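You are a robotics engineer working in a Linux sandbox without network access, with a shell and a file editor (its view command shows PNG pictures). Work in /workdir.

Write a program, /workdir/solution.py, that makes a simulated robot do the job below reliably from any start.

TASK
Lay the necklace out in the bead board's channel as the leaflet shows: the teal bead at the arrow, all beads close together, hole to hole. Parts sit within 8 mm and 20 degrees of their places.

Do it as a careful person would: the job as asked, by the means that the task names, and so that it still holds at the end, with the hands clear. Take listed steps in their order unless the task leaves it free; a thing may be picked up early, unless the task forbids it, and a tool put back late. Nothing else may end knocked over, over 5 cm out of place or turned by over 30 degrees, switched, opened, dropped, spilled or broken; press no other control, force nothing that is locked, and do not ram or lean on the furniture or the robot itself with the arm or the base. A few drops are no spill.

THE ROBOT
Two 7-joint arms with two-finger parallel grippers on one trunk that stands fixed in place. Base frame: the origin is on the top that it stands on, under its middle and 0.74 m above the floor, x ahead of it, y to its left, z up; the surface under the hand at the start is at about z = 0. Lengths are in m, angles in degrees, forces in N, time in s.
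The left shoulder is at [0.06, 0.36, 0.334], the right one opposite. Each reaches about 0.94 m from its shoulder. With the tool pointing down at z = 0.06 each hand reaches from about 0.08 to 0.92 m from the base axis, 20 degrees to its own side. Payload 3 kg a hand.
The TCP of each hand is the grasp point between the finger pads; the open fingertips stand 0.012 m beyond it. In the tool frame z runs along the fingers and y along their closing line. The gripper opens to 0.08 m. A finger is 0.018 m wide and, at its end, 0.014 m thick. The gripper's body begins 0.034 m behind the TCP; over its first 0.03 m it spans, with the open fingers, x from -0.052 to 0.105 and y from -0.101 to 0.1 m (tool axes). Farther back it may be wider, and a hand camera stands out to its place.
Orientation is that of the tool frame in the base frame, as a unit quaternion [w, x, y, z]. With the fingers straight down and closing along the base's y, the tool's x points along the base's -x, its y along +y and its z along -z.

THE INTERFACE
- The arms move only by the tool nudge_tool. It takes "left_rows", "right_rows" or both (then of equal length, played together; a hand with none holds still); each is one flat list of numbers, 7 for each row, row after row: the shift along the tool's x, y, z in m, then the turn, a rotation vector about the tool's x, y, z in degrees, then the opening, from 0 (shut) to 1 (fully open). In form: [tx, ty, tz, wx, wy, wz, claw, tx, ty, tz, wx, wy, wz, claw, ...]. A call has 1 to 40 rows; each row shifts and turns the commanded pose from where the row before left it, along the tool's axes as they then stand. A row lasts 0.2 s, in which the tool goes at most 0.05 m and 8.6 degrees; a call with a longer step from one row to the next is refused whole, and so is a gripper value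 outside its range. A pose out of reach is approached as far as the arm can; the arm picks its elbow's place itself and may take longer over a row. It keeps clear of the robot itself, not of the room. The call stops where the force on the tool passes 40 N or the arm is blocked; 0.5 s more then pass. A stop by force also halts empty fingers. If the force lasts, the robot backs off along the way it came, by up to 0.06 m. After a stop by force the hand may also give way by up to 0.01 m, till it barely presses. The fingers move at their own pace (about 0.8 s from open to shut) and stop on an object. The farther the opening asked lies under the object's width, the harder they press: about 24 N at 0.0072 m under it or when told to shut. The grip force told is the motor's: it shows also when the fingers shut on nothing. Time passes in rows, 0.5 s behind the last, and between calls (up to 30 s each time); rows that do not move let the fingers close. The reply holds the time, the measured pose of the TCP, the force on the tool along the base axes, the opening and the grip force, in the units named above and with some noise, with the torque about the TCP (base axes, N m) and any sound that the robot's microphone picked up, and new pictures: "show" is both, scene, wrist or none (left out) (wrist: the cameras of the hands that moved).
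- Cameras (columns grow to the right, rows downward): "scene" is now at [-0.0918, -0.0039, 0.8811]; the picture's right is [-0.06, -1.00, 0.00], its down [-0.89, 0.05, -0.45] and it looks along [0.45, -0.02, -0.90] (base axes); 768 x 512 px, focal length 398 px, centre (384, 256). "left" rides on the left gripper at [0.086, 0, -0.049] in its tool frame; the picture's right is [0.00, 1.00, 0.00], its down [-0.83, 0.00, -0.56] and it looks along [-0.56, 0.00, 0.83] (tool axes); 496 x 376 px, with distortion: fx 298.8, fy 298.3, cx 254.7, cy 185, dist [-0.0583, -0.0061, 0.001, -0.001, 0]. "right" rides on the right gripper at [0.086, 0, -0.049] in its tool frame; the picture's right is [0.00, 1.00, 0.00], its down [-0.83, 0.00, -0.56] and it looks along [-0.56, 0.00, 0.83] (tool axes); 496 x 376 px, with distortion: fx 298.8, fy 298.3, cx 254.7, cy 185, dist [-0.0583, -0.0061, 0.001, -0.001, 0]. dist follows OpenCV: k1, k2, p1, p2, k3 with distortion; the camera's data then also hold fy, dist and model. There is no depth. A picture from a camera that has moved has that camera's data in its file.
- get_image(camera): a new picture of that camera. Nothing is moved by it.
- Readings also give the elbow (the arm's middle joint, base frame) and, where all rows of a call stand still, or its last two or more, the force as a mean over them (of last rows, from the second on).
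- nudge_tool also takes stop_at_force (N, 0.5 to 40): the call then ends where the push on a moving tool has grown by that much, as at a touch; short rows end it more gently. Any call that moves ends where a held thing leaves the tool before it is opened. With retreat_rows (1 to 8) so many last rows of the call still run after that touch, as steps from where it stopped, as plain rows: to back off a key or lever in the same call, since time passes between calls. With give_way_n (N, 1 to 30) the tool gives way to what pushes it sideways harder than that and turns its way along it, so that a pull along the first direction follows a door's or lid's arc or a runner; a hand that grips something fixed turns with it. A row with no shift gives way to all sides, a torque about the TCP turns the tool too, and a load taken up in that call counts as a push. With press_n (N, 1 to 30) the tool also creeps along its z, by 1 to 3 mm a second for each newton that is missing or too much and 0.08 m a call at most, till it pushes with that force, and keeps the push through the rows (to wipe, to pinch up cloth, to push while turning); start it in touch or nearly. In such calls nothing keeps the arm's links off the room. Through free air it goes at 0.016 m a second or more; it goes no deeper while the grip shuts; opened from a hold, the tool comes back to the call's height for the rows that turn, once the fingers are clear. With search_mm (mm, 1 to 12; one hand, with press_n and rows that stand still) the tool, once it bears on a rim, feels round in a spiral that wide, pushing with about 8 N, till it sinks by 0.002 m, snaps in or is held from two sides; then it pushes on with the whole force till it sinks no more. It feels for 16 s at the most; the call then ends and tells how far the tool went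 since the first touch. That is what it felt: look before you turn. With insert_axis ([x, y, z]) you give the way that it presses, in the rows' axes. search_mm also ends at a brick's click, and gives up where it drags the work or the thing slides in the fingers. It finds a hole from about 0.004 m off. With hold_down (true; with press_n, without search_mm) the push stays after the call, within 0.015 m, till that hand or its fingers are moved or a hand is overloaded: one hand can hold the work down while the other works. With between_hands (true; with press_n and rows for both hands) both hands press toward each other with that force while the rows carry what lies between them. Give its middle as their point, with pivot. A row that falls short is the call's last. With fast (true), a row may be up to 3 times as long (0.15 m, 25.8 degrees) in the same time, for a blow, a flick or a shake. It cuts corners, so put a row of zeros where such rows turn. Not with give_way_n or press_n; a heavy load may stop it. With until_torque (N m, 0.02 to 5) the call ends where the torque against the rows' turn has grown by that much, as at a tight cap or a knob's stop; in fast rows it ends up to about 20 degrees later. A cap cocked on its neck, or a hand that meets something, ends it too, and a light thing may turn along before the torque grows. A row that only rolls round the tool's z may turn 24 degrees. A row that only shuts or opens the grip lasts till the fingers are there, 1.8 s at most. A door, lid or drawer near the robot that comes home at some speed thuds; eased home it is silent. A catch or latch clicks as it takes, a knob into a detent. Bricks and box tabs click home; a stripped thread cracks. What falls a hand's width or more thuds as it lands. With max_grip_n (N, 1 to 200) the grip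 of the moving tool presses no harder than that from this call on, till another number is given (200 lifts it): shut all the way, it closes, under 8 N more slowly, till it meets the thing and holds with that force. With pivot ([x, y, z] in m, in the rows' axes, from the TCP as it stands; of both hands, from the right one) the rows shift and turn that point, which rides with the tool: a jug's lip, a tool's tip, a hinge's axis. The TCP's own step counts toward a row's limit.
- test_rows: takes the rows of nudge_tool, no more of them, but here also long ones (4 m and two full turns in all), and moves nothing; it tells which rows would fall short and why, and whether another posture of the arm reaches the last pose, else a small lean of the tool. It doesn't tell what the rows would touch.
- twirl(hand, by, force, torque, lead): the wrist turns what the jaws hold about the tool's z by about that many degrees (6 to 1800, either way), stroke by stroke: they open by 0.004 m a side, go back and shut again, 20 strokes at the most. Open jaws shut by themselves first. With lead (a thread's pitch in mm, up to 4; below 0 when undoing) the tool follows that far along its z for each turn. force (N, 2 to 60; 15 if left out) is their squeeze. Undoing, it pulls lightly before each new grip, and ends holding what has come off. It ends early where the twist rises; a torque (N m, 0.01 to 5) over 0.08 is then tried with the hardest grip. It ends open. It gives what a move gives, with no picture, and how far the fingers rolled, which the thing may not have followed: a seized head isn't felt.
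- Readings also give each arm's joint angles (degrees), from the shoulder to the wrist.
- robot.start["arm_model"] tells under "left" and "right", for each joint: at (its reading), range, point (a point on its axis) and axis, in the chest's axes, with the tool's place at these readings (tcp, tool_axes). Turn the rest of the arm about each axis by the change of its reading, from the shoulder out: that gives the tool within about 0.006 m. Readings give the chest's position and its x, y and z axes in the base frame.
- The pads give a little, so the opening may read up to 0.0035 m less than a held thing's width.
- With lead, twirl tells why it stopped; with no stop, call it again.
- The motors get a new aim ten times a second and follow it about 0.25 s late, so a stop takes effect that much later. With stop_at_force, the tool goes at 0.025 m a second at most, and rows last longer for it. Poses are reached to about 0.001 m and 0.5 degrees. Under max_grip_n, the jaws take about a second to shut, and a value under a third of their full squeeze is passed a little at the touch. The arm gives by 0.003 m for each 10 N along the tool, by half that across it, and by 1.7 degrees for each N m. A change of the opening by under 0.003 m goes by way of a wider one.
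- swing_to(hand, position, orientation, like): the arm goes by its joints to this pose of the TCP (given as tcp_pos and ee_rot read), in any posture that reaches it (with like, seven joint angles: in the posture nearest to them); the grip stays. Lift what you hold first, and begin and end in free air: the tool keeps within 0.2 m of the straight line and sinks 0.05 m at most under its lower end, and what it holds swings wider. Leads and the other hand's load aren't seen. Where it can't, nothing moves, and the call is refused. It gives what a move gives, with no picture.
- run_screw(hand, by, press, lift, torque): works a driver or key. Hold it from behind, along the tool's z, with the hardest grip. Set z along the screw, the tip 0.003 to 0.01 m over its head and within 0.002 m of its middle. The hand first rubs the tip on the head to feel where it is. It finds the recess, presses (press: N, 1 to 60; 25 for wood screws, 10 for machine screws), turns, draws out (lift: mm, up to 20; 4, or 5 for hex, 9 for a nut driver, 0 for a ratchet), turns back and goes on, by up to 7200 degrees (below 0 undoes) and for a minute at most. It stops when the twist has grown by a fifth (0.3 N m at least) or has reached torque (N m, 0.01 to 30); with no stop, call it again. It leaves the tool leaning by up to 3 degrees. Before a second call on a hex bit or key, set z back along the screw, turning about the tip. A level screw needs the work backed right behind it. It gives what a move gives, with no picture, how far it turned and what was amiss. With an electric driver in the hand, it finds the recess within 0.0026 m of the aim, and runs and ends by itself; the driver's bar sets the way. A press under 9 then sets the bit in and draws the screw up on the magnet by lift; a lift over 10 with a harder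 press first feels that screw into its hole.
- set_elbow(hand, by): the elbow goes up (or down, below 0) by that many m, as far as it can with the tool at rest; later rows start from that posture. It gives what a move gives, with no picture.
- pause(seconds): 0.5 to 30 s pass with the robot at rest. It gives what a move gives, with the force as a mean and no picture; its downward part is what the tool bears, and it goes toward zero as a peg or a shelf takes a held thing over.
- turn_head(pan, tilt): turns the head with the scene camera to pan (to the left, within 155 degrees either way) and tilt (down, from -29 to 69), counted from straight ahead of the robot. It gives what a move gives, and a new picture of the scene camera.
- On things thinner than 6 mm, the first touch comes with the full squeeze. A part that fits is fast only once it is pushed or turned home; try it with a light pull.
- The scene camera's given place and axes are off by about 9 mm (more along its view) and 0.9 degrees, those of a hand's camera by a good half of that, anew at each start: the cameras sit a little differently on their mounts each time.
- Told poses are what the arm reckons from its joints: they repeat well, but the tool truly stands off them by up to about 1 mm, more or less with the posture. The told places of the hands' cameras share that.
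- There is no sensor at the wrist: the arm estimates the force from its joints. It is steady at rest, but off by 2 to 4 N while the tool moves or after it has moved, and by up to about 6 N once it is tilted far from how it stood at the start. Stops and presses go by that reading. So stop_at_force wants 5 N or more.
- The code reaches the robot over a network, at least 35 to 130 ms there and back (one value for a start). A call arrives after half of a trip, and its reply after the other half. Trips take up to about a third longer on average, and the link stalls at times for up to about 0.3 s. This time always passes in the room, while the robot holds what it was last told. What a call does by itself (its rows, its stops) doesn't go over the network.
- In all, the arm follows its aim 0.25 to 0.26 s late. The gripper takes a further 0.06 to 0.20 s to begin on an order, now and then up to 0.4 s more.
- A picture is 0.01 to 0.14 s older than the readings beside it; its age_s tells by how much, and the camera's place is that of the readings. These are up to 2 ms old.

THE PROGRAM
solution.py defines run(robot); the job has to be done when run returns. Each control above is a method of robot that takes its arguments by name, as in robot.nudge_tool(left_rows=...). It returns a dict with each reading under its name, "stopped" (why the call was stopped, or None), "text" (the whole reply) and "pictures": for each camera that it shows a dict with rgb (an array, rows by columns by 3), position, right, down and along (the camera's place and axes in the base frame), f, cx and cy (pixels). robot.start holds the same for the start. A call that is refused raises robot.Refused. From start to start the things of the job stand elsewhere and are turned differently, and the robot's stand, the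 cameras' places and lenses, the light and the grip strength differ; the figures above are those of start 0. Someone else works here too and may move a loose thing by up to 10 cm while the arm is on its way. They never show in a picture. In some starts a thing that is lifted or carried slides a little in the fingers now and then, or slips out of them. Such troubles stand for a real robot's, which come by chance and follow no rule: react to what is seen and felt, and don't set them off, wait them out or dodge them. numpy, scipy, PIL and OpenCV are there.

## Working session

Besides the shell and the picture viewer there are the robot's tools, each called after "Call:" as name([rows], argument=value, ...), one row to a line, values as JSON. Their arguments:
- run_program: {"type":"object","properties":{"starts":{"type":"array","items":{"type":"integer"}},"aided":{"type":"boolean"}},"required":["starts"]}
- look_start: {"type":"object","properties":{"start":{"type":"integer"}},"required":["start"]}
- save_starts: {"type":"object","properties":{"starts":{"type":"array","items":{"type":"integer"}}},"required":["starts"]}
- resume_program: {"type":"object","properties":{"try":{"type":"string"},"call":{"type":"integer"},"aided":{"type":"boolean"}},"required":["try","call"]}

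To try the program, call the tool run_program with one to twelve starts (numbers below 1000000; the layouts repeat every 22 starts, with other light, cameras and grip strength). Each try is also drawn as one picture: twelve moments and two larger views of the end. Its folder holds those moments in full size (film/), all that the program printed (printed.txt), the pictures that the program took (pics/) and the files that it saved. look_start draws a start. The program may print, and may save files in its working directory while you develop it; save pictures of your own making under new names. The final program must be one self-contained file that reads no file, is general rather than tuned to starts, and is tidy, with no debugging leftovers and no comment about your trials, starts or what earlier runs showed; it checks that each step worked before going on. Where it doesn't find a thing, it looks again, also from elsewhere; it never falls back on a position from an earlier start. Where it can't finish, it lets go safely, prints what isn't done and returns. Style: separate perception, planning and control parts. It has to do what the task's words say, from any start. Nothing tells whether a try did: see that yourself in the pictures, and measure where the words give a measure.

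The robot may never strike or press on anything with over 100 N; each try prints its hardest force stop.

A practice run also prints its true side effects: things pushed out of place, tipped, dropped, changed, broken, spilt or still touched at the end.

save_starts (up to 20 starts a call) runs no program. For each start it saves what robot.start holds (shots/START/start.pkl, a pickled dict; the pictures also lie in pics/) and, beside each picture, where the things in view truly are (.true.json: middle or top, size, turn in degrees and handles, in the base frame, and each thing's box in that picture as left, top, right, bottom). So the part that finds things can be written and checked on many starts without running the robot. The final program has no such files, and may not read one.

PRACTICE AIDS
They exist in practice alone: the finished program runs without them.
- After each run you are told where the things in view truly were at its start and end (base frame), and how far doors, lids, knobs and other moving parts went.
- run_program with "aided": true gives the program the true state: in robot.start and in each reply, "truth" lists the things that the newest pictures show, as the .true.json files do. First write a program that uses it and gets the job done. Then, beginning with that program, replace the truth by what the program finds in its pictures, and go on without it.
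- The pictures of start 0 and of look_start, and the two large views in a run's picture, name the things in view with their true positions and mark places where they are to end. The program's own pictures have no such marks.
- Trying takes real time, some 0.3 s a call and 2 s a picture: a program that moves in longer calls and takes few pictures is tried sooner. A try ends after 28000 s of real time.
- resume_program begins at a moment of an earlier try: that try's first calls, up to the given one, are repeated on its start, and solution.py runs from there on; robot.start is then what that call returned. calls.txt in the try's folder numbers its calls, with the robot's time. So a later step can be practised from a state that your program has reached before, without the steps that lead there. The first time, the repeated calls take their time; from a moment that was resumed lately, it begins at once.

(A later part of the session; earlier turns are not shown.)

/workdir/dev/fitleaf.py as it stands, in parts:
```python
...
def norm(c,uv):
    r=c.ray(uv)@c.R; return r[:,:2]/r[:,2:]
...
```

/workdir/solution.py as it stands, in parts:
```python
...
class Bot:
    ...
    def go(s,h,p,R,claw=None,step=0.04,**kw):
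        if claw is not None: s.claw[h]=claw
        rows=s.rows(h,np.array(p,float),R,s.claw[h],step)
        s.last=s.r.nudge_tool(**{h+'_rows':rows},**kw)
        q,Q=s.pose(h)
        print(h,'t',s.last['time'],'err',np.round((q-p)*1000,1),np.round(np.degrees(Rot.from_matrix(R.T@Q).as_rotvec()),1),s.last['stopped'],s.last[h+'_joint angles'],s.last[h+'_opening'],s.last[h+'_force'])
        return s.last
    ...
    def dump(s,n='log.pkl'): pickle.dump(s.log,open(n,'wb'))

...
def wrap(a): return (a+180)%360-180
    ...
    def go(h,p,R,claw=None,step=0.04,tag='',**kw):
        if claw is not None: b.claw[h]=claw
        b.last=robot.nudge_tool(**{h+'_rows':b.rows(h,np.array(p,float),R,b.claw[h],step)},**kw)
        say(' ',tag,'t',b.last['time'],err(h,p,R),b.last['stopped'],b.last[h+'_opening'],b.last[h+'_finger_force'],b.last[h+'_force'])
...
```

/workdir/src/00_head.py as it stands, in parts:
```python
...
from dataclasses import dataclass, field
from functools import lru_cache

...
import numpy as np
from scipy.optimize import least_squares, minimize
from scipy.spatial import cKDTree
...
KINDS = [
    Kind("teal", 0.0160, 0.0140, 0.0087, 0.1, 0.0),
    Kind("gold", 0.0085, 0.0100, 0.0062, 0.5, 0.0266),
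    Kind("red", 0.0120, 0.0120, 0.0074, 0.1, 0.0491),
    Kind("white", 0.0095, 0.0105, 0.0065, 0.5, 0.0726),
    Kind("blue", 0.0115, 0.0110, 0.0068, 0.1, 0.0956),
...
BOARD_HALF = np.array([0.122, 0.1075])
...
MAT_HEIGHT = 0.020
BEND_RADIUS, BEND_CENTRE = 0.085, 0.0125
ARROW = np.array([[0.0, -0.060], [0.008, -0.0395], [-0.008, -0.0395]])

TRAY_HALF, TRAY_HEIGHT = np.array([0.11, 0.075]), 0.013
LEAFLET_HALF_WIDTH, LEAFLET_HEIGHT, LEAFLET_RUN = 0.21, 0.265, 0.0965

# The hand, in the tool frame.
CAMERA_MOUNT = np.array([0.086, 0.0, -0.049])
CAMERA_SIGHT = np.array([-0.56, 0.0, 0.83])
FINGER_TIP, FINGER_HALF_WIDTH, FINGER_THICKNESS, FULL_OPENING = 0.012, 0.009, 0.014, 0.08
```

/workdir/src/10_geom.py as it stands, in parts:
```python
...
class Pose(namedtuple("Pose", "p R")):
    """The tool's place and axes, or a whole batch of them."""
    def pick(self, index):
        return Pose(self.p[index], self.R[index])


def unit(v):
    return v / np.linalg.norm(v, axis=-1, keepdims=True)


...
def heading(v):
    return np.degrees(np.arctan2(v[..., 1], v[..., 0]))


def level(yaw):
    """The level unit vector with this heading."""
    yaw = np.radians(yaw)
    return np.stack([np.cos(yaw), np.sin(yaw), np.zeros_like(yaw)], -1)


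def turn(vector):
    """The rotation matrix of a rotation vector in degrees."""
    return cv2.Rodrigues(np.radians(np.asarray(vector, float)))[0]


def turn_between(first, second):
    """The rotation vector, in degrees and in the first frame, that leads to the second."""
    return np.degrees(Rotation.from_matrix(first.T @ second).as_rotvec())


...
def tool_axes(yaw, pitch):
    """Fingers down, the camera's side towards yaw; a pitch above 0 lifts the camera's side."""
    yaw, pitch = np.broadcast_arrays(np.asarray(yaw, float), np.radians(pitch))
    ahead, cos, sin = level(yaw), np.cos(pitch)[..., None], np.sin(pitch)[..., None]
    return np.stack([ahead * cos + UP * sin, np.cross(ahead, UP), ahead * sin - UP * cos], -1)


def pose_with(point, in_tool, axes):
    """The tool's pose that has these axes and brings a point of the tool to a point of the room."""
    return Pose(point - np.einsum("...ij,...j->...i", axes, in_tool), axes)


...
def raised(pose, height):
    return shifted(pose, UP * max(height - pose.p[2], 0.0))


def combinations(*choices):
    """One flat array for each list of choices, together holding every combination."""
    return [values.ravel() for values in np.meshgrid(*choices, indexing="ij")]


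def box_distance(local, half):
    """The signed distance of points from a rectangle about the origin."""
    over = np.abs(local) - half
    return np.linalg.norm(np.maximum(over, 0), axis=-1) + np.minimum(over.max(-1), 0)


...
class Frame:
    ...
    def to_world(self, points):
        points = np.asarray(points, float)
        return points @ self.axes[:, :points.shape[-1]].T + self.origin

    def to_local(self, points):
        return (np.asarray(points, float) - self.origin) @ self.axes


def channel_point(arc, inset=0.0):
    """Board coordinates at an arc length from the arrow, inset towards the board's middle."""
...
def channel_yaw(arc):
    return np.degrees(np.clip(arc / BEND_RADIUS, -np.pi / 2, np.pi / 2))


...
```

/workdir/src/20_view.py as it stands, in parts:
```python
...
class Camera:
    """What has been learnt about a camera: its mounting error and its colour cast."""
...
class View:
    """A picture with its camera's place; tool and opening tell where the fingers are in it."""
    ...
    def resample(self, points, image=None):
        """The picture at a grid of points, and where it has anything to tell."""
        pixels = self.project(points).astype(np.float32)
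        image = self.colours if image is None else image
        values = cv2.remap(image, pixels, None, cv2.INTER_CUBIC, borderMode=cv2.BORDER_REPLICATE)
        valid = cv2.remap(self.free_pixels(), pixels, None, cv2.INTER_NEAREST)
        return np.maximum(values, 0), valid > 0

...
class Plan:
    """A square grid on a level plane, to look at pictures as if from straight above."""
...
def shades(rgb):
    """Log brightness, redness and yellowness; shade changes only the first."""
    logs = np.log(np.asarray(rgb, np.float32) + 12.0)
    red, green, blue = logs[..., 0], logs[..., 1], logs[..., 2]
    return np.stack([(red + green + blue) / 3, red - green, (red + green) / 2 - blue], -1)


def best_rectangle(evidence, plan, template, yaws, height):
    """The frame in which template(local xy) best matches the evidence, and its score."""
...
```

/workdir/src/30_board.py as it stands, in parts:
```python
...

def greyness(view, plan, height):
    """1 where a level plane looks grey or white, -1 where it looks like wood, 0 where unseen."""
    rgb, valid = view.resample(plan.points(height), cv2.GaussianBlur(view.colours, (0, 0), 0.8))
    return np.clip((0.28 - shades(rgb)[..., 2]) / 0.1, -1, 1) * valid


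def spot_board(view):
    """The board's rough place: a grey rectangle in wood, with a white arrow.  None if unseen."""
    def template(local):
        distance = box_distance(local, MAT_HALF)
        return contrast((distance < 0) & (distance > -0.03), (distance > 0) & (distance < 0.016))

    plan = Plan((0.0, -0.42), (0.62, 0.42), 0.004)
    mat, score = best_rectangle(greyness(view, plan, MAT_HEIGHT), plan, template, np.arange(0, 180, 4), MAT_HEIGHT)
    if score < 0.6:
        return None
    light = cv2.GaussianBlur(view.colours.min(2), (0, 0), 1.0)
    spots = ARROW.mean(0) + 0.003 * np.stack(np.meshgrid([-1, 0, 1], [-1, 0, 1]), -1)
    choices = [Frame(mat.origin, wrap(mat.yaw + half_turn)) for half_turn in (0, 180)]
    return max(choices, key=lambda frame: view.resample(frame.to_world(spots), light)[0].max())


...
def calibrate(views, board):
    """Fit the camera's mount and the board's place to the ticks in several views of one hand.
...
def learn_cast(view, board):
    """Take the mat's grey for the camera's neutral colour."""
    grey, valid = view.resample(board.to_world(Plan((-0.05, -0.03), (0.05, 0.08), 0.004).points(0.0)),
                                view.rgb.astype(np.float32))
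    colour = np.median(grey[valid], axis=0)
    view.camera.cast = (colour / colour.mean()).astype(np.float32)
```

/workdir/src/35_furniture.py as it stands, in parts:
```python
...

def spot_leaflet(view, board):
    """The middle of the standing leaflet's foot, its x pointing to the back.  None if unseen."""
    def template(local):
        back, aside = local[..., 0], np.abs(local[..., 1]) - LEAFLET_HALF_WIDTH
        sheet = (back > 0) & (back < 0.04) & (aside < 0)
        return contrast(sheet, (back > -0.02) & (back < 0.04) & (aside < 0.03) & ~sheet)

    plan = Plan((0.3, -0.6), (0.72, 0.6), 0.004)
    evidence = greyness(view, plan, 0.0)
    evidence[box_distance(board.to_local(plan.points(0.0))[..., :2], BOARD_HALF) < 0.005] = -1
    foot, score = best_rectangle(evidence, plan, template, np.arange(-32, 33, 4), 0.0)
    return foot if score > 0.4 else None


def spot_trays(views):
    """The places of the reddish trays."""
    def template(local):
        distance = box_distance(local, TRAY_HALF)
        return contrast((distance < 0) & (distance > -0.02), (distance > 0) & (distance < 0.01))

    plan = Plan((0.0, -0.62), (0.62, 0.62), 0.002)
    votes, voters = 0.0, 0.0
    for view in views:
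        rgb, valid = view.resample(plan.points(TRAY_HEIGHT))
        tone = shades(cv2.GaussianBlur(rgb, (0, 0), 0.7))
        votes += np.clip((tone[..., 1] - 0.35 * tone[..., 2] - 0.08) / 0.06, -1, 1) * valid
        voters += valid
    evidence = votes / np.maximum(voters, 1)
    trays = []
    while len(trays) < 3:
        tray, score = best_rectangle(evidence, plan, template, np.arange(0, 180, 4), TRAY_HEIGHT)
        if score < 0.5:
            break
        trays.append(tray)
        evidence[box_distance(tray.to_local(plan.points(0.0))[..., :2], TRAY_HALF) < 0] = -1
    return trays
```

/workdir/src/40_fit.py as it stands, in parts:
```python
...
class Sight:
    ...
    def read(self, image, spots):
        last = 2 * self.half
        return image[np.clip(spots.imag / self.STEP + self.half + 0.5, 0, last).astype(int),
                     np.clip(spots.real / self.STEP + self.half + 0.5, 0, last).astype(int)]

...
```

View /workdir/v/a.png

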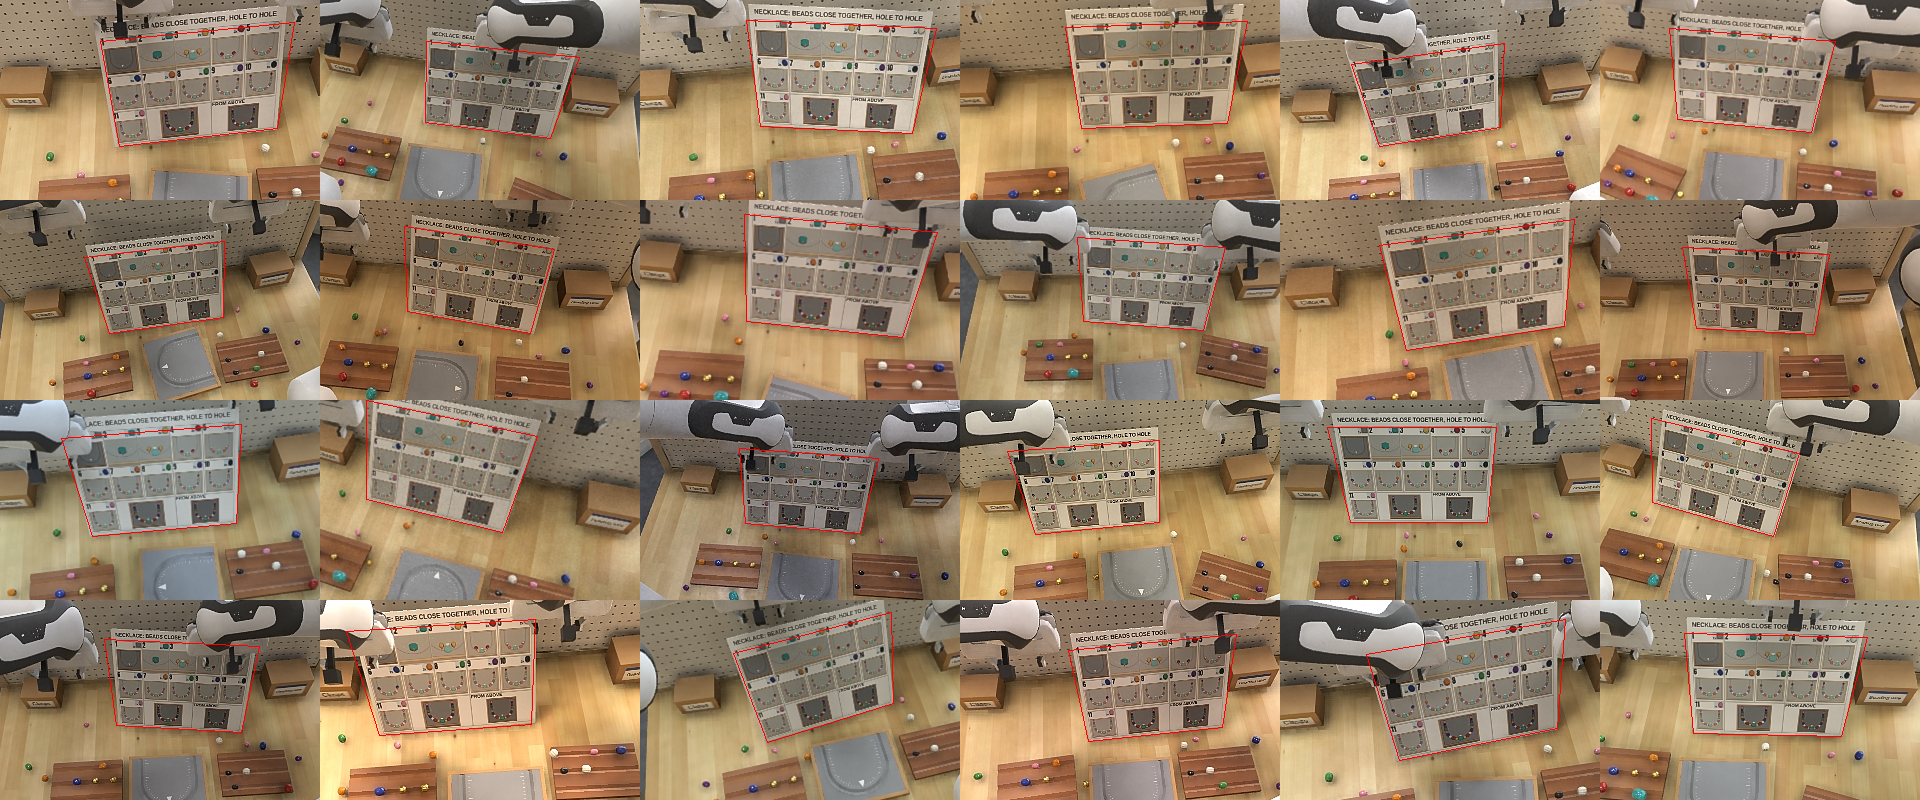

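```bash
cd /workdir && python - <<'E'
s=open('src/00_head.py').read()
s=s.replace("0.21, 0.265, 0.0965","0.21, 0.275, 0.115")
a=s.index('# The hand, in the tool frame.')
s=s[:a]+'''# The hand, in the tool frame.
CAMERA_MOUNT = np.array([0.086, 0.0, -0.049])
CAMERA_SIGHT = np.array([-0.56, 0.0, 0.83])
FINGER_TIP, FINGER_HALF_WIDTH, FINGER_THICKNESS, FULL_OPENING = 0.012, 0.009, 0.014, 0.08

# The arms.  Twist is the tool's yaw, counted from "camera towards the shoulder".
SIDES = {"left": 1, "right": -1}
SHOULDERS = {side: np.array([0.06, 0.36 * sign, 0.334]) for side, sign in SIDES.items()}
MID_TWIST, TWIST_RANGE = {"left": -45.0, "right": 45.0}, 150.0
WRIST_BACK, WRIST_OFFSET, WRIST_NEAREST, WRIST_FARTHEST = 0.207, 0.088, 0.24, 0.70
REST_JOINTS = [0.0, -38.0, 0.0, 120.0, 0.0, 98.0, 0.0]
'''
open('src/00_head.py','w').write(s)
s=open('src/30_board.py').read()
a=s.index('def greyness'); b=s.index('def spot_board')
s=s[:a]+'''def greyness(tone):
    """1 for grey and white, -1 for wood."""
    return np.clip((0.28 - tone[..., 2]) / 0.1, -1, 1)


def plan_evidence(views, plan, height, judge):
    """What judge makes of the shades on a level plane, as a mean over the views; 0 where unseen."""
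    votes, voters = 0.0, 0.0
    for view in views:
        rgb, valid = view.resample(plan.points(height), cv2.GaussianBlur(view.colours, (0, 0), 0.8))
        votes, voters = votes + judge(shades(rgb)) * valid, voters + valid
    return votes / np.maximum(voters, 1)


'''+s[b:]
s=s.replace('''    mat, score = best_rectangle(greyness(view, plan, MAT_HEIGHT), plan,''','''    evidence = plan_evidence([view], plan, MAT_HEIGHT, greyness)
    mat, score = best_rectangle(evidence, plan,''')
open('src/30_board.py','w').write(s)
s=open('src/35_furniture.py').read()
s=s.replace('def spot_leaflet(view, board)','def spot_leaflet(views, board)').replace('greyness(view, plan, 0.0)','plan_evidence(views, plan, 0.0, greyness)')
a=s.index('    plan = Plan((0.0, -0.62)'); b=s.index('    trays = []')
s=s[:a]+'''    def redness(tone):
        return np.clip((tone[..., 1] - 0.35 * tone[..., 2] - 0.08) / 0.06, -1, 1)

    plan = Plan((0.0, -0.62), (0.62, 0.62), 0.002)
    evidence = plan_evidence(views, plan, TRAY_HEIGHT, redness)
'''+s[b:]
s=s.replace('np.arange(0, 180, 4), TRAY','np.arange(0, 180, 5), TRAY')
open('src/35_furniture.py','w').write(s)
E
cat > src/15_bench.py <<'E'


# =============================================================================
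# What is known of the bench
# =============================================================================

@dataclass(frozen=True)
class Slot:
    """A bead's place in the channel, on the one (way = 1) or the other (-1) side of the arrow."""
    kind: Kind
    way: int

    @property
    def arc(self):
        return self.way * self.kind.place

    def centre(self, board):
        return board.to_world(np.append(channel_point(self.arc), SEAT_SLOPE * self.kind.radius - CHANNEL_DEPTH))

    def outward(self, board):
        """The channel's direction here, away from the arrow."""
        return self.way * level(board.yaw + channel_yaw(self.arc))


SLOTS = [Slot(kind, way) for kind in KINDS for way in ((1, -1) if kind.place else (1,))]


@dataclass(eq=False)
class Bead:
    """A bead; its axis is known only after a close look, its slot once it lies there."""
    kind: Kind
    centre: np.ndarray
    axis: np.ndarray = None
    slot: Slot = None

    def distance(self, points):
        offset = points - self.centre
        if self.axis is None:
            return np.linalg.norm(offset, axis=-1) - np.hypot(self.kind.half, self.kind.face) - 0.001
        along = offset @ self.axis
        across = np.linalg.norm(offset - along[..., None] * self.axis, axis=-1)
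        return np.maximum(np.abs(along) - self.kind.half, across - girth(self.kind, along))


def girth(kind, along):
    """A bead's radius this far from its waist."""
    return np.sqrt(kind.radius ** 2 - (kind.radius ** 2 - kind.face ** 2) * np.minimum((along / kind.half) ** 2, 1))


def extent(kind, cosine):
    """How far a bead reaches from its middle in a direction with this cosine to its axis."""
    along, cosine = np.linspace(0, kind.half, 8), np.minimum(np.abs(cosine), 1)[..., None]
    return (along * cosine + girth(kind, along) * np.sqrt(1 - cosine ** 2)).max(-1)


@dataclass
class Bench:
    board: Frame
    leaflet: Frame
    trays: list = field(default_factory=list)
    beads: list = field(default_factory=list)

    def slabs(self):
        """The board and the trays: their tops' frames and their half sizes."""
        return [(self.board, BOARD_HALF)] + [(tray, TRAY_HALF) for tray in self.trays]

    def ground(self, point):
        """The height of what lies under a point."""
        return max([0.0] + [frame.origin[2] for frame, half in self.slabs()
                            if box_distance(frame.to_local(point)[:2], half) < 0])

    def leaflet_distance(self, points):
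        back, aside, up = np.moveaxis(self.leaflet.to_local(points), -1, 0)
        front = (up * LEAFLET_RUN - back * LEAFLET_HEIGHT) / np.hypot(LEAFLET_RUN, LEAFLET_HEIGHT)
        return np.maximum(front, np.maximum(np.abs(aside) - LEAFLET_HALF_WIDTH, up - LEAFLET_HEIGHT))

    def clearance(self, points, without=None):
        """How far points are from everything, less a margin for what isn't known exactly."""
        x, y, z = np.moveaxis(points, -1, 0)
        gap = np.minimum(z, self.leaflet_distance(points) - 0.008)
        gap = np.minimum(gap, np.maximum(BACK_ROW - x, z - BACK_ROW_HEIGHT))
        gap = np.minimum(gap, np.maximum(np.minimum(BACK_WALL - x, SIDE_WALL - np.abs(y)), SIDE_WALL_START - x))
        gap = np.minimum(gap, robot_distance(points))
        for frame, half in self.slabs():
            local = frame.to_local(points)
            gap = np.minimum(gap, np.maximum(box_distance(local[..., :2], half) - 0.0015, local[..., 2]))
        if z.size:
            low, high = points.reshape(-1, 3).min(0), points.reshape(-1, 3).max(0)
            for bead in self.beads:
                if bead is not without and (bead.centre > low - 0.03).all() and (bead.centre < high + 0.03).all():
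                    near = (np.abs(x - bead.centre[0]) < 0.035) & (np.abs(y - bead.centre[1]) < 0.035) & (z < 0.07)
                    gap[near] = np.minimum(gap[near], bead.distance(points[near]) - 0.001)
        return gap


def robot_distance(points):
    """How far points are from the arms' feet and from the head's post."""
    x, y, z = np.moveaxis(points, -1, 0)
    aside = np.abs(y) - SHOULDERS["left"][1]
    column = np.maximum(np.hypot(x - SHOULDERS["left"][0], aside) - 0.074, z - 0.4)
    flange = np.maximum(np.maximum(x - 0.08, np.abs(aside) - 0.097), z - 0.02)
    return np.minimum(np.minimum(column, flange), np.hypot(x, y) - 0.052)
E
python - <<'E'
s=open('/workdir/src/00_head.py').read()
s=s.replace('''BEND_RADIUS, BEND_CENTRE = 0.085, 0.0125
''','''BEND_RADIUS, BEND_CENTRE = 0.085, 0.0125
CHANNEL_DEPTH, SEAT_SLOPE = 0.0035, 1.12    # a bead's middle is SEAT_SLOPE radii above the channel's bottom
''').replace('''
# The hand, in the tool''','''
# Where the hands don't go: the stores at the back of the bench, and the walls.
BACK_ROW, BACK_ROW_HEIGHT, BACK_WALL, SIDE_WALL, SIDE_WALL_START = 0.60, 0.12, 0.73, 0.60, 0.42

# The hand, in the tool''')
open('/workdir/src/00_head.py','w').write(s)
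E
cat > src/50_routes.py <<'E'


# =============================================================================
# Planning: room for the hand, reach and routes
# =============================================================================

def balls(xs, ys, zs, radius):
    return np.column_stack(combinations(xs, ys, zs, [radius]))


# The hand as balls (x, y, z, radius) in the tool frame; a finger's y counts from its pad.
FINGER = np.vstack([
    balls(np.linspace(-1, 1, 5) * FINGER_HALF_WIDTH, [0.0, 0.007, FINGER_THICKNESS], [FINGER_TIP], 0.0005),
    balls(np.linspace(-1, 1, 3) * FINGER_HALF_WIDTH, [0.0, 0.015], [0.003], 0.0005),
    balls([-0.0095, 0.0095], [0.0, 0.019], [-0.008], 0.001),
    balls([-0.0105, 0.0105], [0.0, 0.025], [-0.022], 0.001)])
BODY = np.vstack([
    balls([-0.02, 0.02], np.linspace(-0.09, 0.09, 9), [-0.046], 0.016),
    balls([-0.015, 0.015], [-0.085, 0.085], [-0.085], 0.022),
    balls([-0.04], [-0.02, 0.0, 0.02], [-0.052], 0.016),
    balls([0.075, 0.093], [0.0], [-0.05], 0.02),
    balls([0.0], [0.0], [-0.15, -0.22, -0.28], 0.075)])
HELD_BEAD = balls([0.0], [0.0], [0.006], 0.018)


def hand_clearance(bench, poses, inner, outer, without=None, loaded=False):
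    """The least room around the hand at each pose, while its opening is anywhere from inner to outer."""
    finger = np.tile(FINGER, (len(poses.p), 1, 1))
    finger[..., 1] += np.where(FINGER[:, 1] == 0, np.reshape(inner, (-1, 1)), np.reshape(outer, (-1, 1))) / 2
    rest = np.vstack([BODY, HELD_BEAD]) if loaded else BODY
    hand = np.concatenate([finger, finger * [1, -1, 1, 1], np.tile(rest, (len(poses.p), 1, 1))], axis=1)
    points = hand[..., :3] @ poses.R.transpose(0, 2, 1) + poses.p[:, None]
    return (bench.clearance(points, without) - hand[..., 3]).min(1)


def to_polar(side, pose):
    """Radius and bearing about the shoulder, height, twist, and the lean as a rotation vector's x and y."""
    offset = pose.p - SHOULDERS[side]
    bearing = heading(offset)
    fingers = pose.R[..., 2]
    hinge = np.cross(-UP, fingers)
    lean = hinge / np.sinc(np.arccos(np.clip(-fingers[..., 2:], -1, 1)) / np.pi)
    upright = Rotation.from_rotvec(-lean).apply(np.array(pose.R[..., 0]))
    twist = wrap(heading(upright) - bearing - 180 - MID_TWIST[side]) + MID_TWIST[side]
    lean = (lean[..., 0] + 1j * lean[..., 1]) * np.exp(-1j * np.radians(bearing))
    return np.stack([np.hypot(offset[..., 0], offset[..., 1]), bearing, pose.p[..., 2], twist, lean.real, lean.imag], -1)


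def from_polar(side, values):
    radius, bearing, height, twist, lean_x, lean_y = np.moveaxis(np.asarray(values, float), -1, 0)
    place = SHOULDERS[side] * [1, 1, 0] + level(bearing) * radius[..., None] + UP * height[..., None]
    lean = level(bearing) * lean_x[..., None] + level(bearing + 90) * lean_y[..., None]
    return Pose(place, Rotation.from_rotvec(lean).as_matrix() @ tool_axes(twist + bearing + 180, 0.0))


def strain(side, poses):
    """How awkward poses are for an arm: about 0 well inside its reach, infinite outside."""
    fingers = poses.R[..., 2]
    wrist = poses.p - WRIST_BACK * fingers - SHOULDERS[side]
    outward = unit(wrist * [1, 1, 0])
    wrist = wrist - WRIST_OFFSET * unit(outward - fingers * (outward * fingers).sum(-1, keepdims=True))
    spare = np.minimum((wrist * outward).sum(-1) - WRIST_NEAREST, WRIST_FARTHEST - np.linalg.norm(wrist, axis=-1))
    twist = np.abs(to_polar(side, poses)[..., 3] - MID_TWIST[side]) / TWIST_RANGE
    return np.where((spare > 0) & (twist < 1), np.exp(-np.abs(spare) / 0.025) + twist ** 8, np.inf)


def steps_between(poses):
    """The shifts and turns, each in the tool's axes as they then stand, that lead from pose to pose."""
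    before = poses.R[:-1].transpose(0, 2, 1)
    return np.hstack([np.einsum("nij,nj->ni", before, np.diff(poses.p, axis=0)),
                      np.degrees(Rotation.from_matrix(before @ poses.R[1:]).as_rotvec())])


def sweep(side, waypoints, step=0.04):
    """Poses through the waypoints, a row apart, on arcs about the shoulder."""
    corners = [to_polar(side, pose) for pose in waypoints]
    values = [corners[0]]
    for first, second in zip(corners, corners[1:]):
        probe = steps_between(from_polar(side, np.linspace(first, second, 9)))
        rows = 8 * max(np.linalg.norm(probe[:, :3], axis=1).max() / step, np.linalg.norm(probe[:, 3:], axis=1).max() / 8.0)
        if rows > 1e-4:
            values.extend(np.linspace(first, second, int(np.ceil(rows)) + 1)[1:])
    return from_polar(side, values + values[-1:])


def drawn_in(side, pose):
    """The upright pose nearest to the shoulder on the same bearing."""
    values = to_polar(side, pose)
    return from_polar(side, [WRIST_NEAREST + WRIST_OFFSET + 0.01, *values[1:4], 0.0, 0.0])


CARRY_HEIGHT = 0.072


def routes(bench, side, start, goal, opening, held=None):
    """Lists of waypoints from start to goal that have room, the lowest and most direct first."""
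    for height in (CARRY_HEIGHT, 0.10, 0.15, 0.22, 0.33):
        first, last = raised(start, height), raised(goal, height)
        for detour in ([], [drawn_in(side, first)], [drawn_in(side, last)], [drawn_in(side, first), drawn_in(side, last)]):
            room = hand_clearance(bench, sweep(side, [first, *detour, last], 0.015), opening, opening, held, held is not None)
            if room.min() >= min(0.002, room[0], room[-1]) - 0.0005:
                yield [first, *detour, last, goal]


def rest_pose(side):
    return from_polar(side, [0.34, 0.0, 0.55, 0.0, 0.0, 0.0])


def aimed_pose(target, distance, yaw, pitch):
    """The pose whose camera has the target in the middle of its picture."""
    return pose_with(target, CAMERA_MOUNT + distance * CAMERA_SIGHT, tool_axes(yaw, pitch))
E
cat > src/70_control.py <<'E'


# =============================================================================
# Control
# =============================================================================

class Blocked(Exception):
    """An arm didn't get where it was to go."""


class Arm:
    """One arm: moves that are checked on arrival, the fingers and the hand's camera."""

    def __init__(self, robot, side):
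        self.robot, self.side, self.camera = robot, side, Camera()
        self.readings = robot.start
        self.aim = self.pose
        self.claw = 1.0
        self.resting = False

    @property
    def pose(self):
        w, x, y, z = self.readings[self.side + "_ee_rot"]
        return Pose(np.array(self.readings[self.side + "_tcp_pos"], float), Rotation.from_quat([x, y, z, w]).as_matrix())

    @property
    def opening(self):
        return self.readings[self.side + "_opening"]

    @property
    def contorted(self):
        joints = self.readings[self.side + "_joint angles"]
        return abs(joints[2]) > 65 or abs(joints[4]) > 110

    def look(self):
        picture = self.robot.get_image(camera=self.side)["pictures"][self.side]
        return View(picture, self.camera, self.pose, self.opening)

    def _rows(self, steps):
        return {self.side + "_rows": np.column_stack([steps, np.full(len(steps), self.claw)]).ravel().tolist()}

    def can_follow(self, waypoints):
        path = sweep(self.side, [self.aim, *waypoints])
        path = path.pick(np.unique(np.linspace(0, len(path.p) - 1, 41).round().astype(int)))
        try:
            return "every row is in reach" in self.robot.test_rows(**self._rows(steps_between(path)))["text"]
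        except self.robot.Refused:
            return False

    def follow(self, waypoints, step=0.04, **options):
        """Go through the waypoints; raises Blocked unless the tool arrives."""
        self.resting = False
        for _ in range(2):
            path = sweep(self.side, [self.aim, *waypoints], step)
            for first in range(0, len(path.p) - 1, 40):
                part = path.pick(np.s_[first:first + 41])
                self.readings = self.robot.nudge_tool(**self._rows(steps_between(part)), **options)
                self._arrive(part.pick(-1))
            if np.linalg.norm(self.pose.p - waypoints[-1].p) < 0.0007:
                break
            waypoints = waypoints[-1:]

    def _arrive(self, goal):
        """Keep track of the commanded pose, from which the next rows count."""
        miss, twist = self.pose.p - goal.p, turn_between(goal.R, self.pose.R)
        if self.readings["stopped"] or np.linalg.norm(miss) > 0.006 or np.linalg.norm(twist) > 3:
            self.aim = self.pose
            raise Blocked(self.readings["stopped"] or "the %s arm fell short" % self.side)
        self.aim = Pose(goal.p + 0.4 * miss, goal.R @ turn(0.4 * twist))

    def set_opening(self, opening):
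        self.claw = min(opening / FULL_OPENING, 1.0)
        self.readings = self.robot.nudge_tool(**self._rows(np.zeros((1, 6))))

    def travel(self, bench, goal, held=None):
        """Go to the goal over everything on the bench."""
        for route in islice(routes(bench, self.side, self.aim, goal, self.opening, held), 4):
            if self.can_follow(route):
                return self.follow(route)
        raise Blocked("the %s arm finds no way" % self.side)

    def rest(self, bench):
        """Go up out of the way, into a plain posture."""
        if self.resting:
            return
        goal = rest_pose(self.side)
        try:
            self.travel(bench, goal)
        except Blocked:
            self._back_out()
        if self.contorted or np.linalg.norm(self.pose.p - goal.p) > 0.01:
            x, y, z, w = Rotation.from_matrix(goal.R).as_quat().tolist()
            try:
                self.readings = self.robot.swing_to(hand=self.side, position=goal.p.tolist(),
                                                    orientation=[w, x, y, z], like=REST_JOINTS)
            except self.robot.Refused as refusal:
                raise Blocked(str(refusal)) from refusal
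            self._arrive(goal)
        self.resting = True

    def _back_out(self):
        """Get the tool high above the bench, stretching a tightly folded arm first."""
        values = to_polar(self.side, raised(self.aim, CARRY_HEIGHT))
        stretched = from_polar(self.side, [max(values[0], 0.37), *values[1:]])
        for route in ([raised(self.aim, 0.36)], [stretched, raised(stretched, 0.36)], [raised(self.aim, 0.2)]):
            if self.can_follow(route):
                return self.follow(route)
        raise Blocked("the %s arm is stuck" % self.side)
E
sed -i 's/^from functools import lru_cache/from functools import lru_cache\nfrom itertools import islice/; s/least_squares, minimize/least_squares/' src/00_head.py
cat > dev/shim.py <<'E'


# ---- development shim: logs every call
import pickle as _pickle, time as _time, builtins as _b, traceback as _tb
class _Logger:
    def __init__(s, robot):
        s._r = robot; s.start = robot.start; s.Refused = robot.Refused; s.f = open('calls.pkl', 'wb'); s.n = 0; s.t = 0; s.pics = 0
        s._put('start', {}, robot.start)
    def _put(s, name, kw, r):
        if isinstance(r, dict):
            r = dict(r); s.t = r.get('time', s.t)
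            r['pictures'] = {k: dict(p, rgb=cv2.imencode('.png', np.asarray(p['rgb']))[1]) for k, p in (r.get('pictures') or {}).items()}
        _pickle.dump((name, kw, r), s.f); s.f.flush()
    def __getattr__(s, name):
        def call(**kw):
            s.n += 1
            try: r = getattr(s._r, name)(**kw)
            except s._r.Refused as e:
                s._put(name, kw, 'REFUSED ' + str(e)); raise
            s._put(name, kw, r); s.reply = r
            return r
        return call
_LOG = open('log.txt', 'w')
def say(*a):
    with np.printoptions(precision=4, suppress=True):
        _b.print('[%d %.0f]' % (_R.n, _R.t), *a, file=_LOG, flush=True)
_inner = run
def run(robot):
    global _R
    _R = _Logger(robot)
    try: _inner(_R)
    except Exception:
        say(_tb.format_exc()); raise
E
cat > dev/t5.py <<'E'

def calibration_poses(side, board):
    bearing = heading(board.origin - SHOULDERS[side])
    return [aimed_pose(board.origin, distance, bearing + 180 + twist * SIDES[side], pitch)
            for distance, twist, pitch in ((0.33, 0, 34), (0.25, 70, 20), (0.25, -60, 20), (0.2, -140, 0))]

def survey_poses(side):
    sign = SIDES[side]
    return [pose_with(np.array([x, y * sign, z]), CAMERA_MOUNT, tool_axes(180 + yaw * sign, 34.0))
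            for x, y, z, yaw in ((0.24, 0.42, 0.35, 0), (0.44, 0.36, 0.39, 0), (0.40, 0.08, 0.39, -30), (0.18, 0.14, 0.35, -60))]

def run(robot):
    arms={s:Arm(robot,s) for s in SIDES}; T={}
    def note():
        for x in robot.reply.get('truth') or []: T[(x['name'],*x['centre'][:2])]=x
    scene=View(robot.start['pictures']['scene'],Camera()); board=spot_board(scene); learn_cast(scene,board)
    bench=Bench(board,spot_leaflet([scene],board))
    for a in arms.values(): a.rest(bench)
    robot.get_image(camera='scene'); note()
    views=[]
    for side,a in arms.items():
        V=[]
        for k,p in enumerate(calibration_poses(side,board)+survey_poses(side)):
            try: a.travel(bench,p); V.append(a.look()); note(); say(side,k,strain(side,p),a.readings[side+'_joint angles'],(a.pose.p-p.p)*1000)
            except Blocked as e: say('BLOCKED',side,k,e,strain(side,p),robot.reply['text'][-300:])
            if k==3:
                b=calibrate(V,spot_board(V[0])); learn_cast(V[0],b); say(b,a.camera); V=[]
        views+=V
        a.rest(bench)
    say('trays',spot_trays(views),'leaflet',bench.leaflet,spot_leaflet(views,b))
    say('n',len(T))
    _pickle.dump(list(T.values()),open('truth.pkl','wb'))
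    res=[]
    for x in T.values():
        c=np.array(x['centre'])
        if 'board' in x['name']: continue
        near=min(SIDES,key=lambda s:np.linalg.norm((c-SHOULDERS[s])[:2])); r=np.linalg.norm((c-SHOULDERS[near])[:2])
        if r>0.16 and np.hypot(*c[:2])>0.17: continue
        for side,a in arms.items():
            yaw,pitch=combinations(np.arange(0,360,20.),[-20,0,20,42.]); P=pose_with(c,np.array([0,0,0.008]),tool_axes(yaw,pitch))
            room=hand_clearance(bench,P,0.02,0.034); st=strain(side,P)
            hand=np.einsum('nij,kj->nki',P.R,BODY[:,:3])+P.p[:,None]; rd=(robot_distance(hand)-BODY[:,3]).min(1)
            idx=[i for i in np.argsort(-rd) if np.isfinite(st[i]) and rd[i]>-0.015 and rd[i]<0.045]
            if len(idx)>14: idx=[idx[int(k)] for k in np.linspace(0,len(idx)-1,14)]
            for i in idx:
                g=P.pick(i); ok=a.can_follow([raised(g,0.15),g])
                say('near',x['name'][:6],c,side,yaw[i],pitch[i],'rd %.3f'%rd[i],ok,'' if ok else robot.reply['text'][:330].replace('\n',' | '))
                res.append((c,side,yaw[i],pitch[i],rd[i],ok))
    _pickle.dump(res,open('near.pkl','wb'))
E
cat src/*.py dev/t5.py dev/shim.py > solution.py && python -c "import solution" && rm -f log.txt
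```

```text
(no output)
```

Call:
run_program(starts=[0,9,14], aided=true)

```text
start 0: the program ran to its end; ended at 82 s after 115 calls; force stops 0; side effects: none; picture: runs/009_start0/film.png
truly, at the start (base frame, m): bead board middle [0.238, -0.074, 0.01], turned -98.0 degrees; large teal barrel bead middle [0.109, 0.111, 0.014], turned -147.0 degrees; gold melon bead middle [0.272, 0.167, 0.019], turned -89.0 degrees; gold melon bead middle [0.273, 0.111, 0.019], turned -89.0 degrees; red barrel bead middle [0.21, 0.215, 0.025], turned -63.0 degrees; red barrel bead middle [0.207, -0.356, 0.025], turned -70.0 degrees; white melon bead middle [0.401, -0.255, 0.011], turned -130.0 degrees; white melon bead middle [0.27, -0.307, 0.02], turned -90.0 degrees; blue barrel bead middle [0.383, -0.469, 0.011], turned -50.0 degrees; blue barrel bead middle [0.271, 0.223, 0.021], turned -89.0 degrees; orange faceted bead middle [0.323, 0.127, 0.019], turned -89.0 degrees; orange faceted bead middle [0.261, 0.318, 0.01], turned -122.0 degrees; green barrel bead middle [0.411, 0.287, 0.01], turned 173.0 degrees; green barrel bead middle [0.22, -0.307, 0.02], turned 56.0 degrees; purple faceted bead middle [0.314, -0.474, 0.009], turned 93.0 degrees; purple faceted bead middle [0.089, 0.229, 0.009], turned -42.0 degrees
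truly, at the end (base frame, m): bead board middle [0.238, -0.074, 0.01], turned -98.0 degrees; large teal barrel bead middle [0.109, 0.111, 0.014], turned -147.0 degrees; gold melon bead middle [0.272, 0.167, 0.019], turned -89.0 degrees; gold melon bead middle [0.273, 0.111, 0.019], turned -89.0 degrees; red barrel bead middle [0.21, 0.215, 0.025], turned -63.0 degrees; red barrel bead middle [0.207, -0.356, 0.025], turned -70.0 degrees; white melon bead middle [0.401, -0.255, 0.011], turned -130.0 degrees; white melon bead middle [0.27, -0.307, 0.02], turned -90.0 degrees; blue barrel bead middle [0.383, -0.469, 0.011], turned -50.0 degrees; blue barrel bead middle [0.271, 0.223, 0.021], turned -89.0 degrees; orange faceted bead middle [0.323, 0.127, 0.019], turned -89.0 degrees; orange faceted bead middle [0.261, 0.318, 0.01], turned -122.0 degrees; green barrel bead middle [0.411, 0.287, 0.01], turned 173.0 degrees; green barrel bead middle [0.22, -0.307, 0.02], turned 56.0 degrees; purple faceted bead middle [0.314, -0.474, 0.009], turned 93.0 degrees; purple faceted bead middle [0.089, 0.229, 0.009], turned -42.0 degrees

start 9: the program ran to its end; ended at 81 s after 76 calls; force stops 0; side effects: none; picture: runs/009_start9/film.png
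truly, at the start (base frame, m): bead board middle [0.259, -0.067, 0.01], turned -86.0 degrees; large teal barrel bead middle [0.317, 0.147, 0.026], turned 76.0 degrees; gold melon bead middle [0.378, 0.114, 0.019], turned -90.0 degrees; red barrel bead middle [0.315, 0.229, 0.024], turned -34.0 degrees; red barrel bead middle [0.13, -0.269, 0.012], turned -112.0 degrees; white melon bead middle [0.42, -0.213, 0.011], turned -146.0 degrees; white melon bead middle [0.364, -0.373, 0.021], turned -28.0 degrees; blue barrel bead middle [0.393, -0.455, 0.021], turned -105.0 degrees; blue barrel bead middle [0.378, 0.226, 0.021], turned -90.0 degrees; orange faceted bead middle [0.467, 0.154, 0.01], turned 104.0 degrees; orange faceted bead middle [0.404, 0.319, 0.01], turned -25.0 degrees; green barrel bead middle [0.427, 0.268, 0.019], turned -90.0 degrees; green barrel bead middle [0.11, -0.197, 0.01], turned 117.0 degrees; purple faceted bead middle [0.321, -0.51, 0.009], turned -46.0 degrees; purple faceted bead middle [0.207, 0.238, 0.009], turned -115.0 degrees; black barrel bead middle [0.385, -0.294, 0.018], turned -105.0 degrees
truly, at the end (base frame, m): bead board middle [0.259, -0.067, 0.01], turned -86.0 degrees; large teal barrel bead middle [0.317, 0.147, 0.026], turned 76.0 degrees; gold melon bead middle [0.378, 0.17, 0.019], turned -90.0 degrees; gold melon bead middle [0.378, 0.114, 0.019], turned -90.0 degrees; red barrel bead middle [0.315, 0.229, 0.024], turned -34.0 degrees; red barrel bead middle [0.13, -0.269, 0.012], turned -112.0 degrees; white melon bead middle [0.42, -0.213, 0.011], turned -146.0 degrees; white melon bead middle [0.364, -0.373, 0.021], turned -28.0 degrees; blue barrel bead middle [0.393, -0.455, 0.021], turned -105.0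 degrees; blue barrel bead middle [0.378, 0.226, 0.021], turned -90.0 degrees; orange faceted bead middle [0.467, 0.154, 0.01], turned 104.0 degrees; orange faceted bead middle [0.404, 0.319, 0.01], turned -25.0 degrees; green barrel bead middle [0.427, 0.268, 0.019], turned -90.0 degrees; green barrel bead middle [0.11, -0.197, 0.01], turned 117.0 degrees; purple faceted bead middle [0.321, -0.51, 0.009], turned -46.0 degrees; purple faceted bead middle [0.207, 0.238, 0.009], turned -115.0 degrees

start 14: the program ran to its end; ended at 85 s after 91 calls; force stops 0; side effects: none; picture: runs/009_start14/film.png
truly, at the start (base frame, m): bead board middle [0.268, -0.012, 0.01], turned -93.0 degrees; large teal barrel bead middle [0.208, 0.205, 0.014], turned 33.0 degrees; gold melon bead middle [0.32, 0.217, 0.019], turned -90.0 degrees; gold melon bead middle [0.32, 0.161, 0.019], turned -90.0 degrees; red barrel bead middle [0.14, 0.237, 0.012], turned 154.0 degrees; red barrel bead middle [0.173, -0.348, 0.012], turned -107.0 degrees; white melon bead middle [0.438, -0.178, 0.011], turned -165.0 degrees; white melon bead middle [0.32, -0.312, 0.021], turned -162.0 degrees; blue barrel bead middle [0.331, -0.477, 0.011], turned 163.0 degrees; blue barrel bead middle [0.32, 0.273, 0.021], turned -90.0 degrees; orange faceted bead middle [0.32, 0.329, 0.019], turned -90.0 degrees; green barrel bead middle [0.454, 0.264, 0.01], turned 172.0 degrees; green barrel bead middle [0.162, -0.187, 0.01], turned 161.0 degrees; purple faceted bead middle [0.32, -0.369, 0.018], turned -90.0 degrees; black barrel bead middle [0.27, -0.186, 0.018], turned 90.0 degrees; pink barrel bead middle [0.454, -0.28, 0.008], turned 146.0 degrees
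truly, at the end (base frame, m): bead board middle [0.268, -0.012, 0.01], turned -93.0 degrees; large teal barrel bead middle [0.208, 0.205, 0.014], turned 33.0 degrees; gold melon bead middle [0.32, 0.217, 0.019], turned -90.0 degrees; gold melon bead middle [0.32, 0.161, 0.019], turned -90.0 degrees; red barrel bead middle [0.14, 0.237, 0.012], turned 154.0 degrees; red barrel bead middle [0.173, -0.348, 0.012], turned -107.0 degrees; white melon bead middle [0.438, -0.178, 0.011], turned -165.0 degrees; white melon bead middle [0.32, -0.312, 0.021], turned -162.0 degrees; blue barrel bead middle [0.331, -0.477, 0.011], turned 163.0 degrees; blue barrel bead middle [0.32, 0.273, 0.021], turned -90.0 degrees; orange faceted bead middle [0.439, 0.132, 0.01], turned -154.0 degrees; orange faceted bead middle [0.32, 0.329, 0.019], turned -90.0 degrees; green barrel bead middle [0.454, 0.264, 0.01], turned 172.0 degrees; green barrel bead middle [0.162, -0.187, 0.01], turned 161.0 degrees; purple faceted bead middle [0.32, -0.369, 0.018], turned -90.0 degrees; purple faceted bead middle [0.23, 0.364, 0.01], turned 57.0 degrees
```

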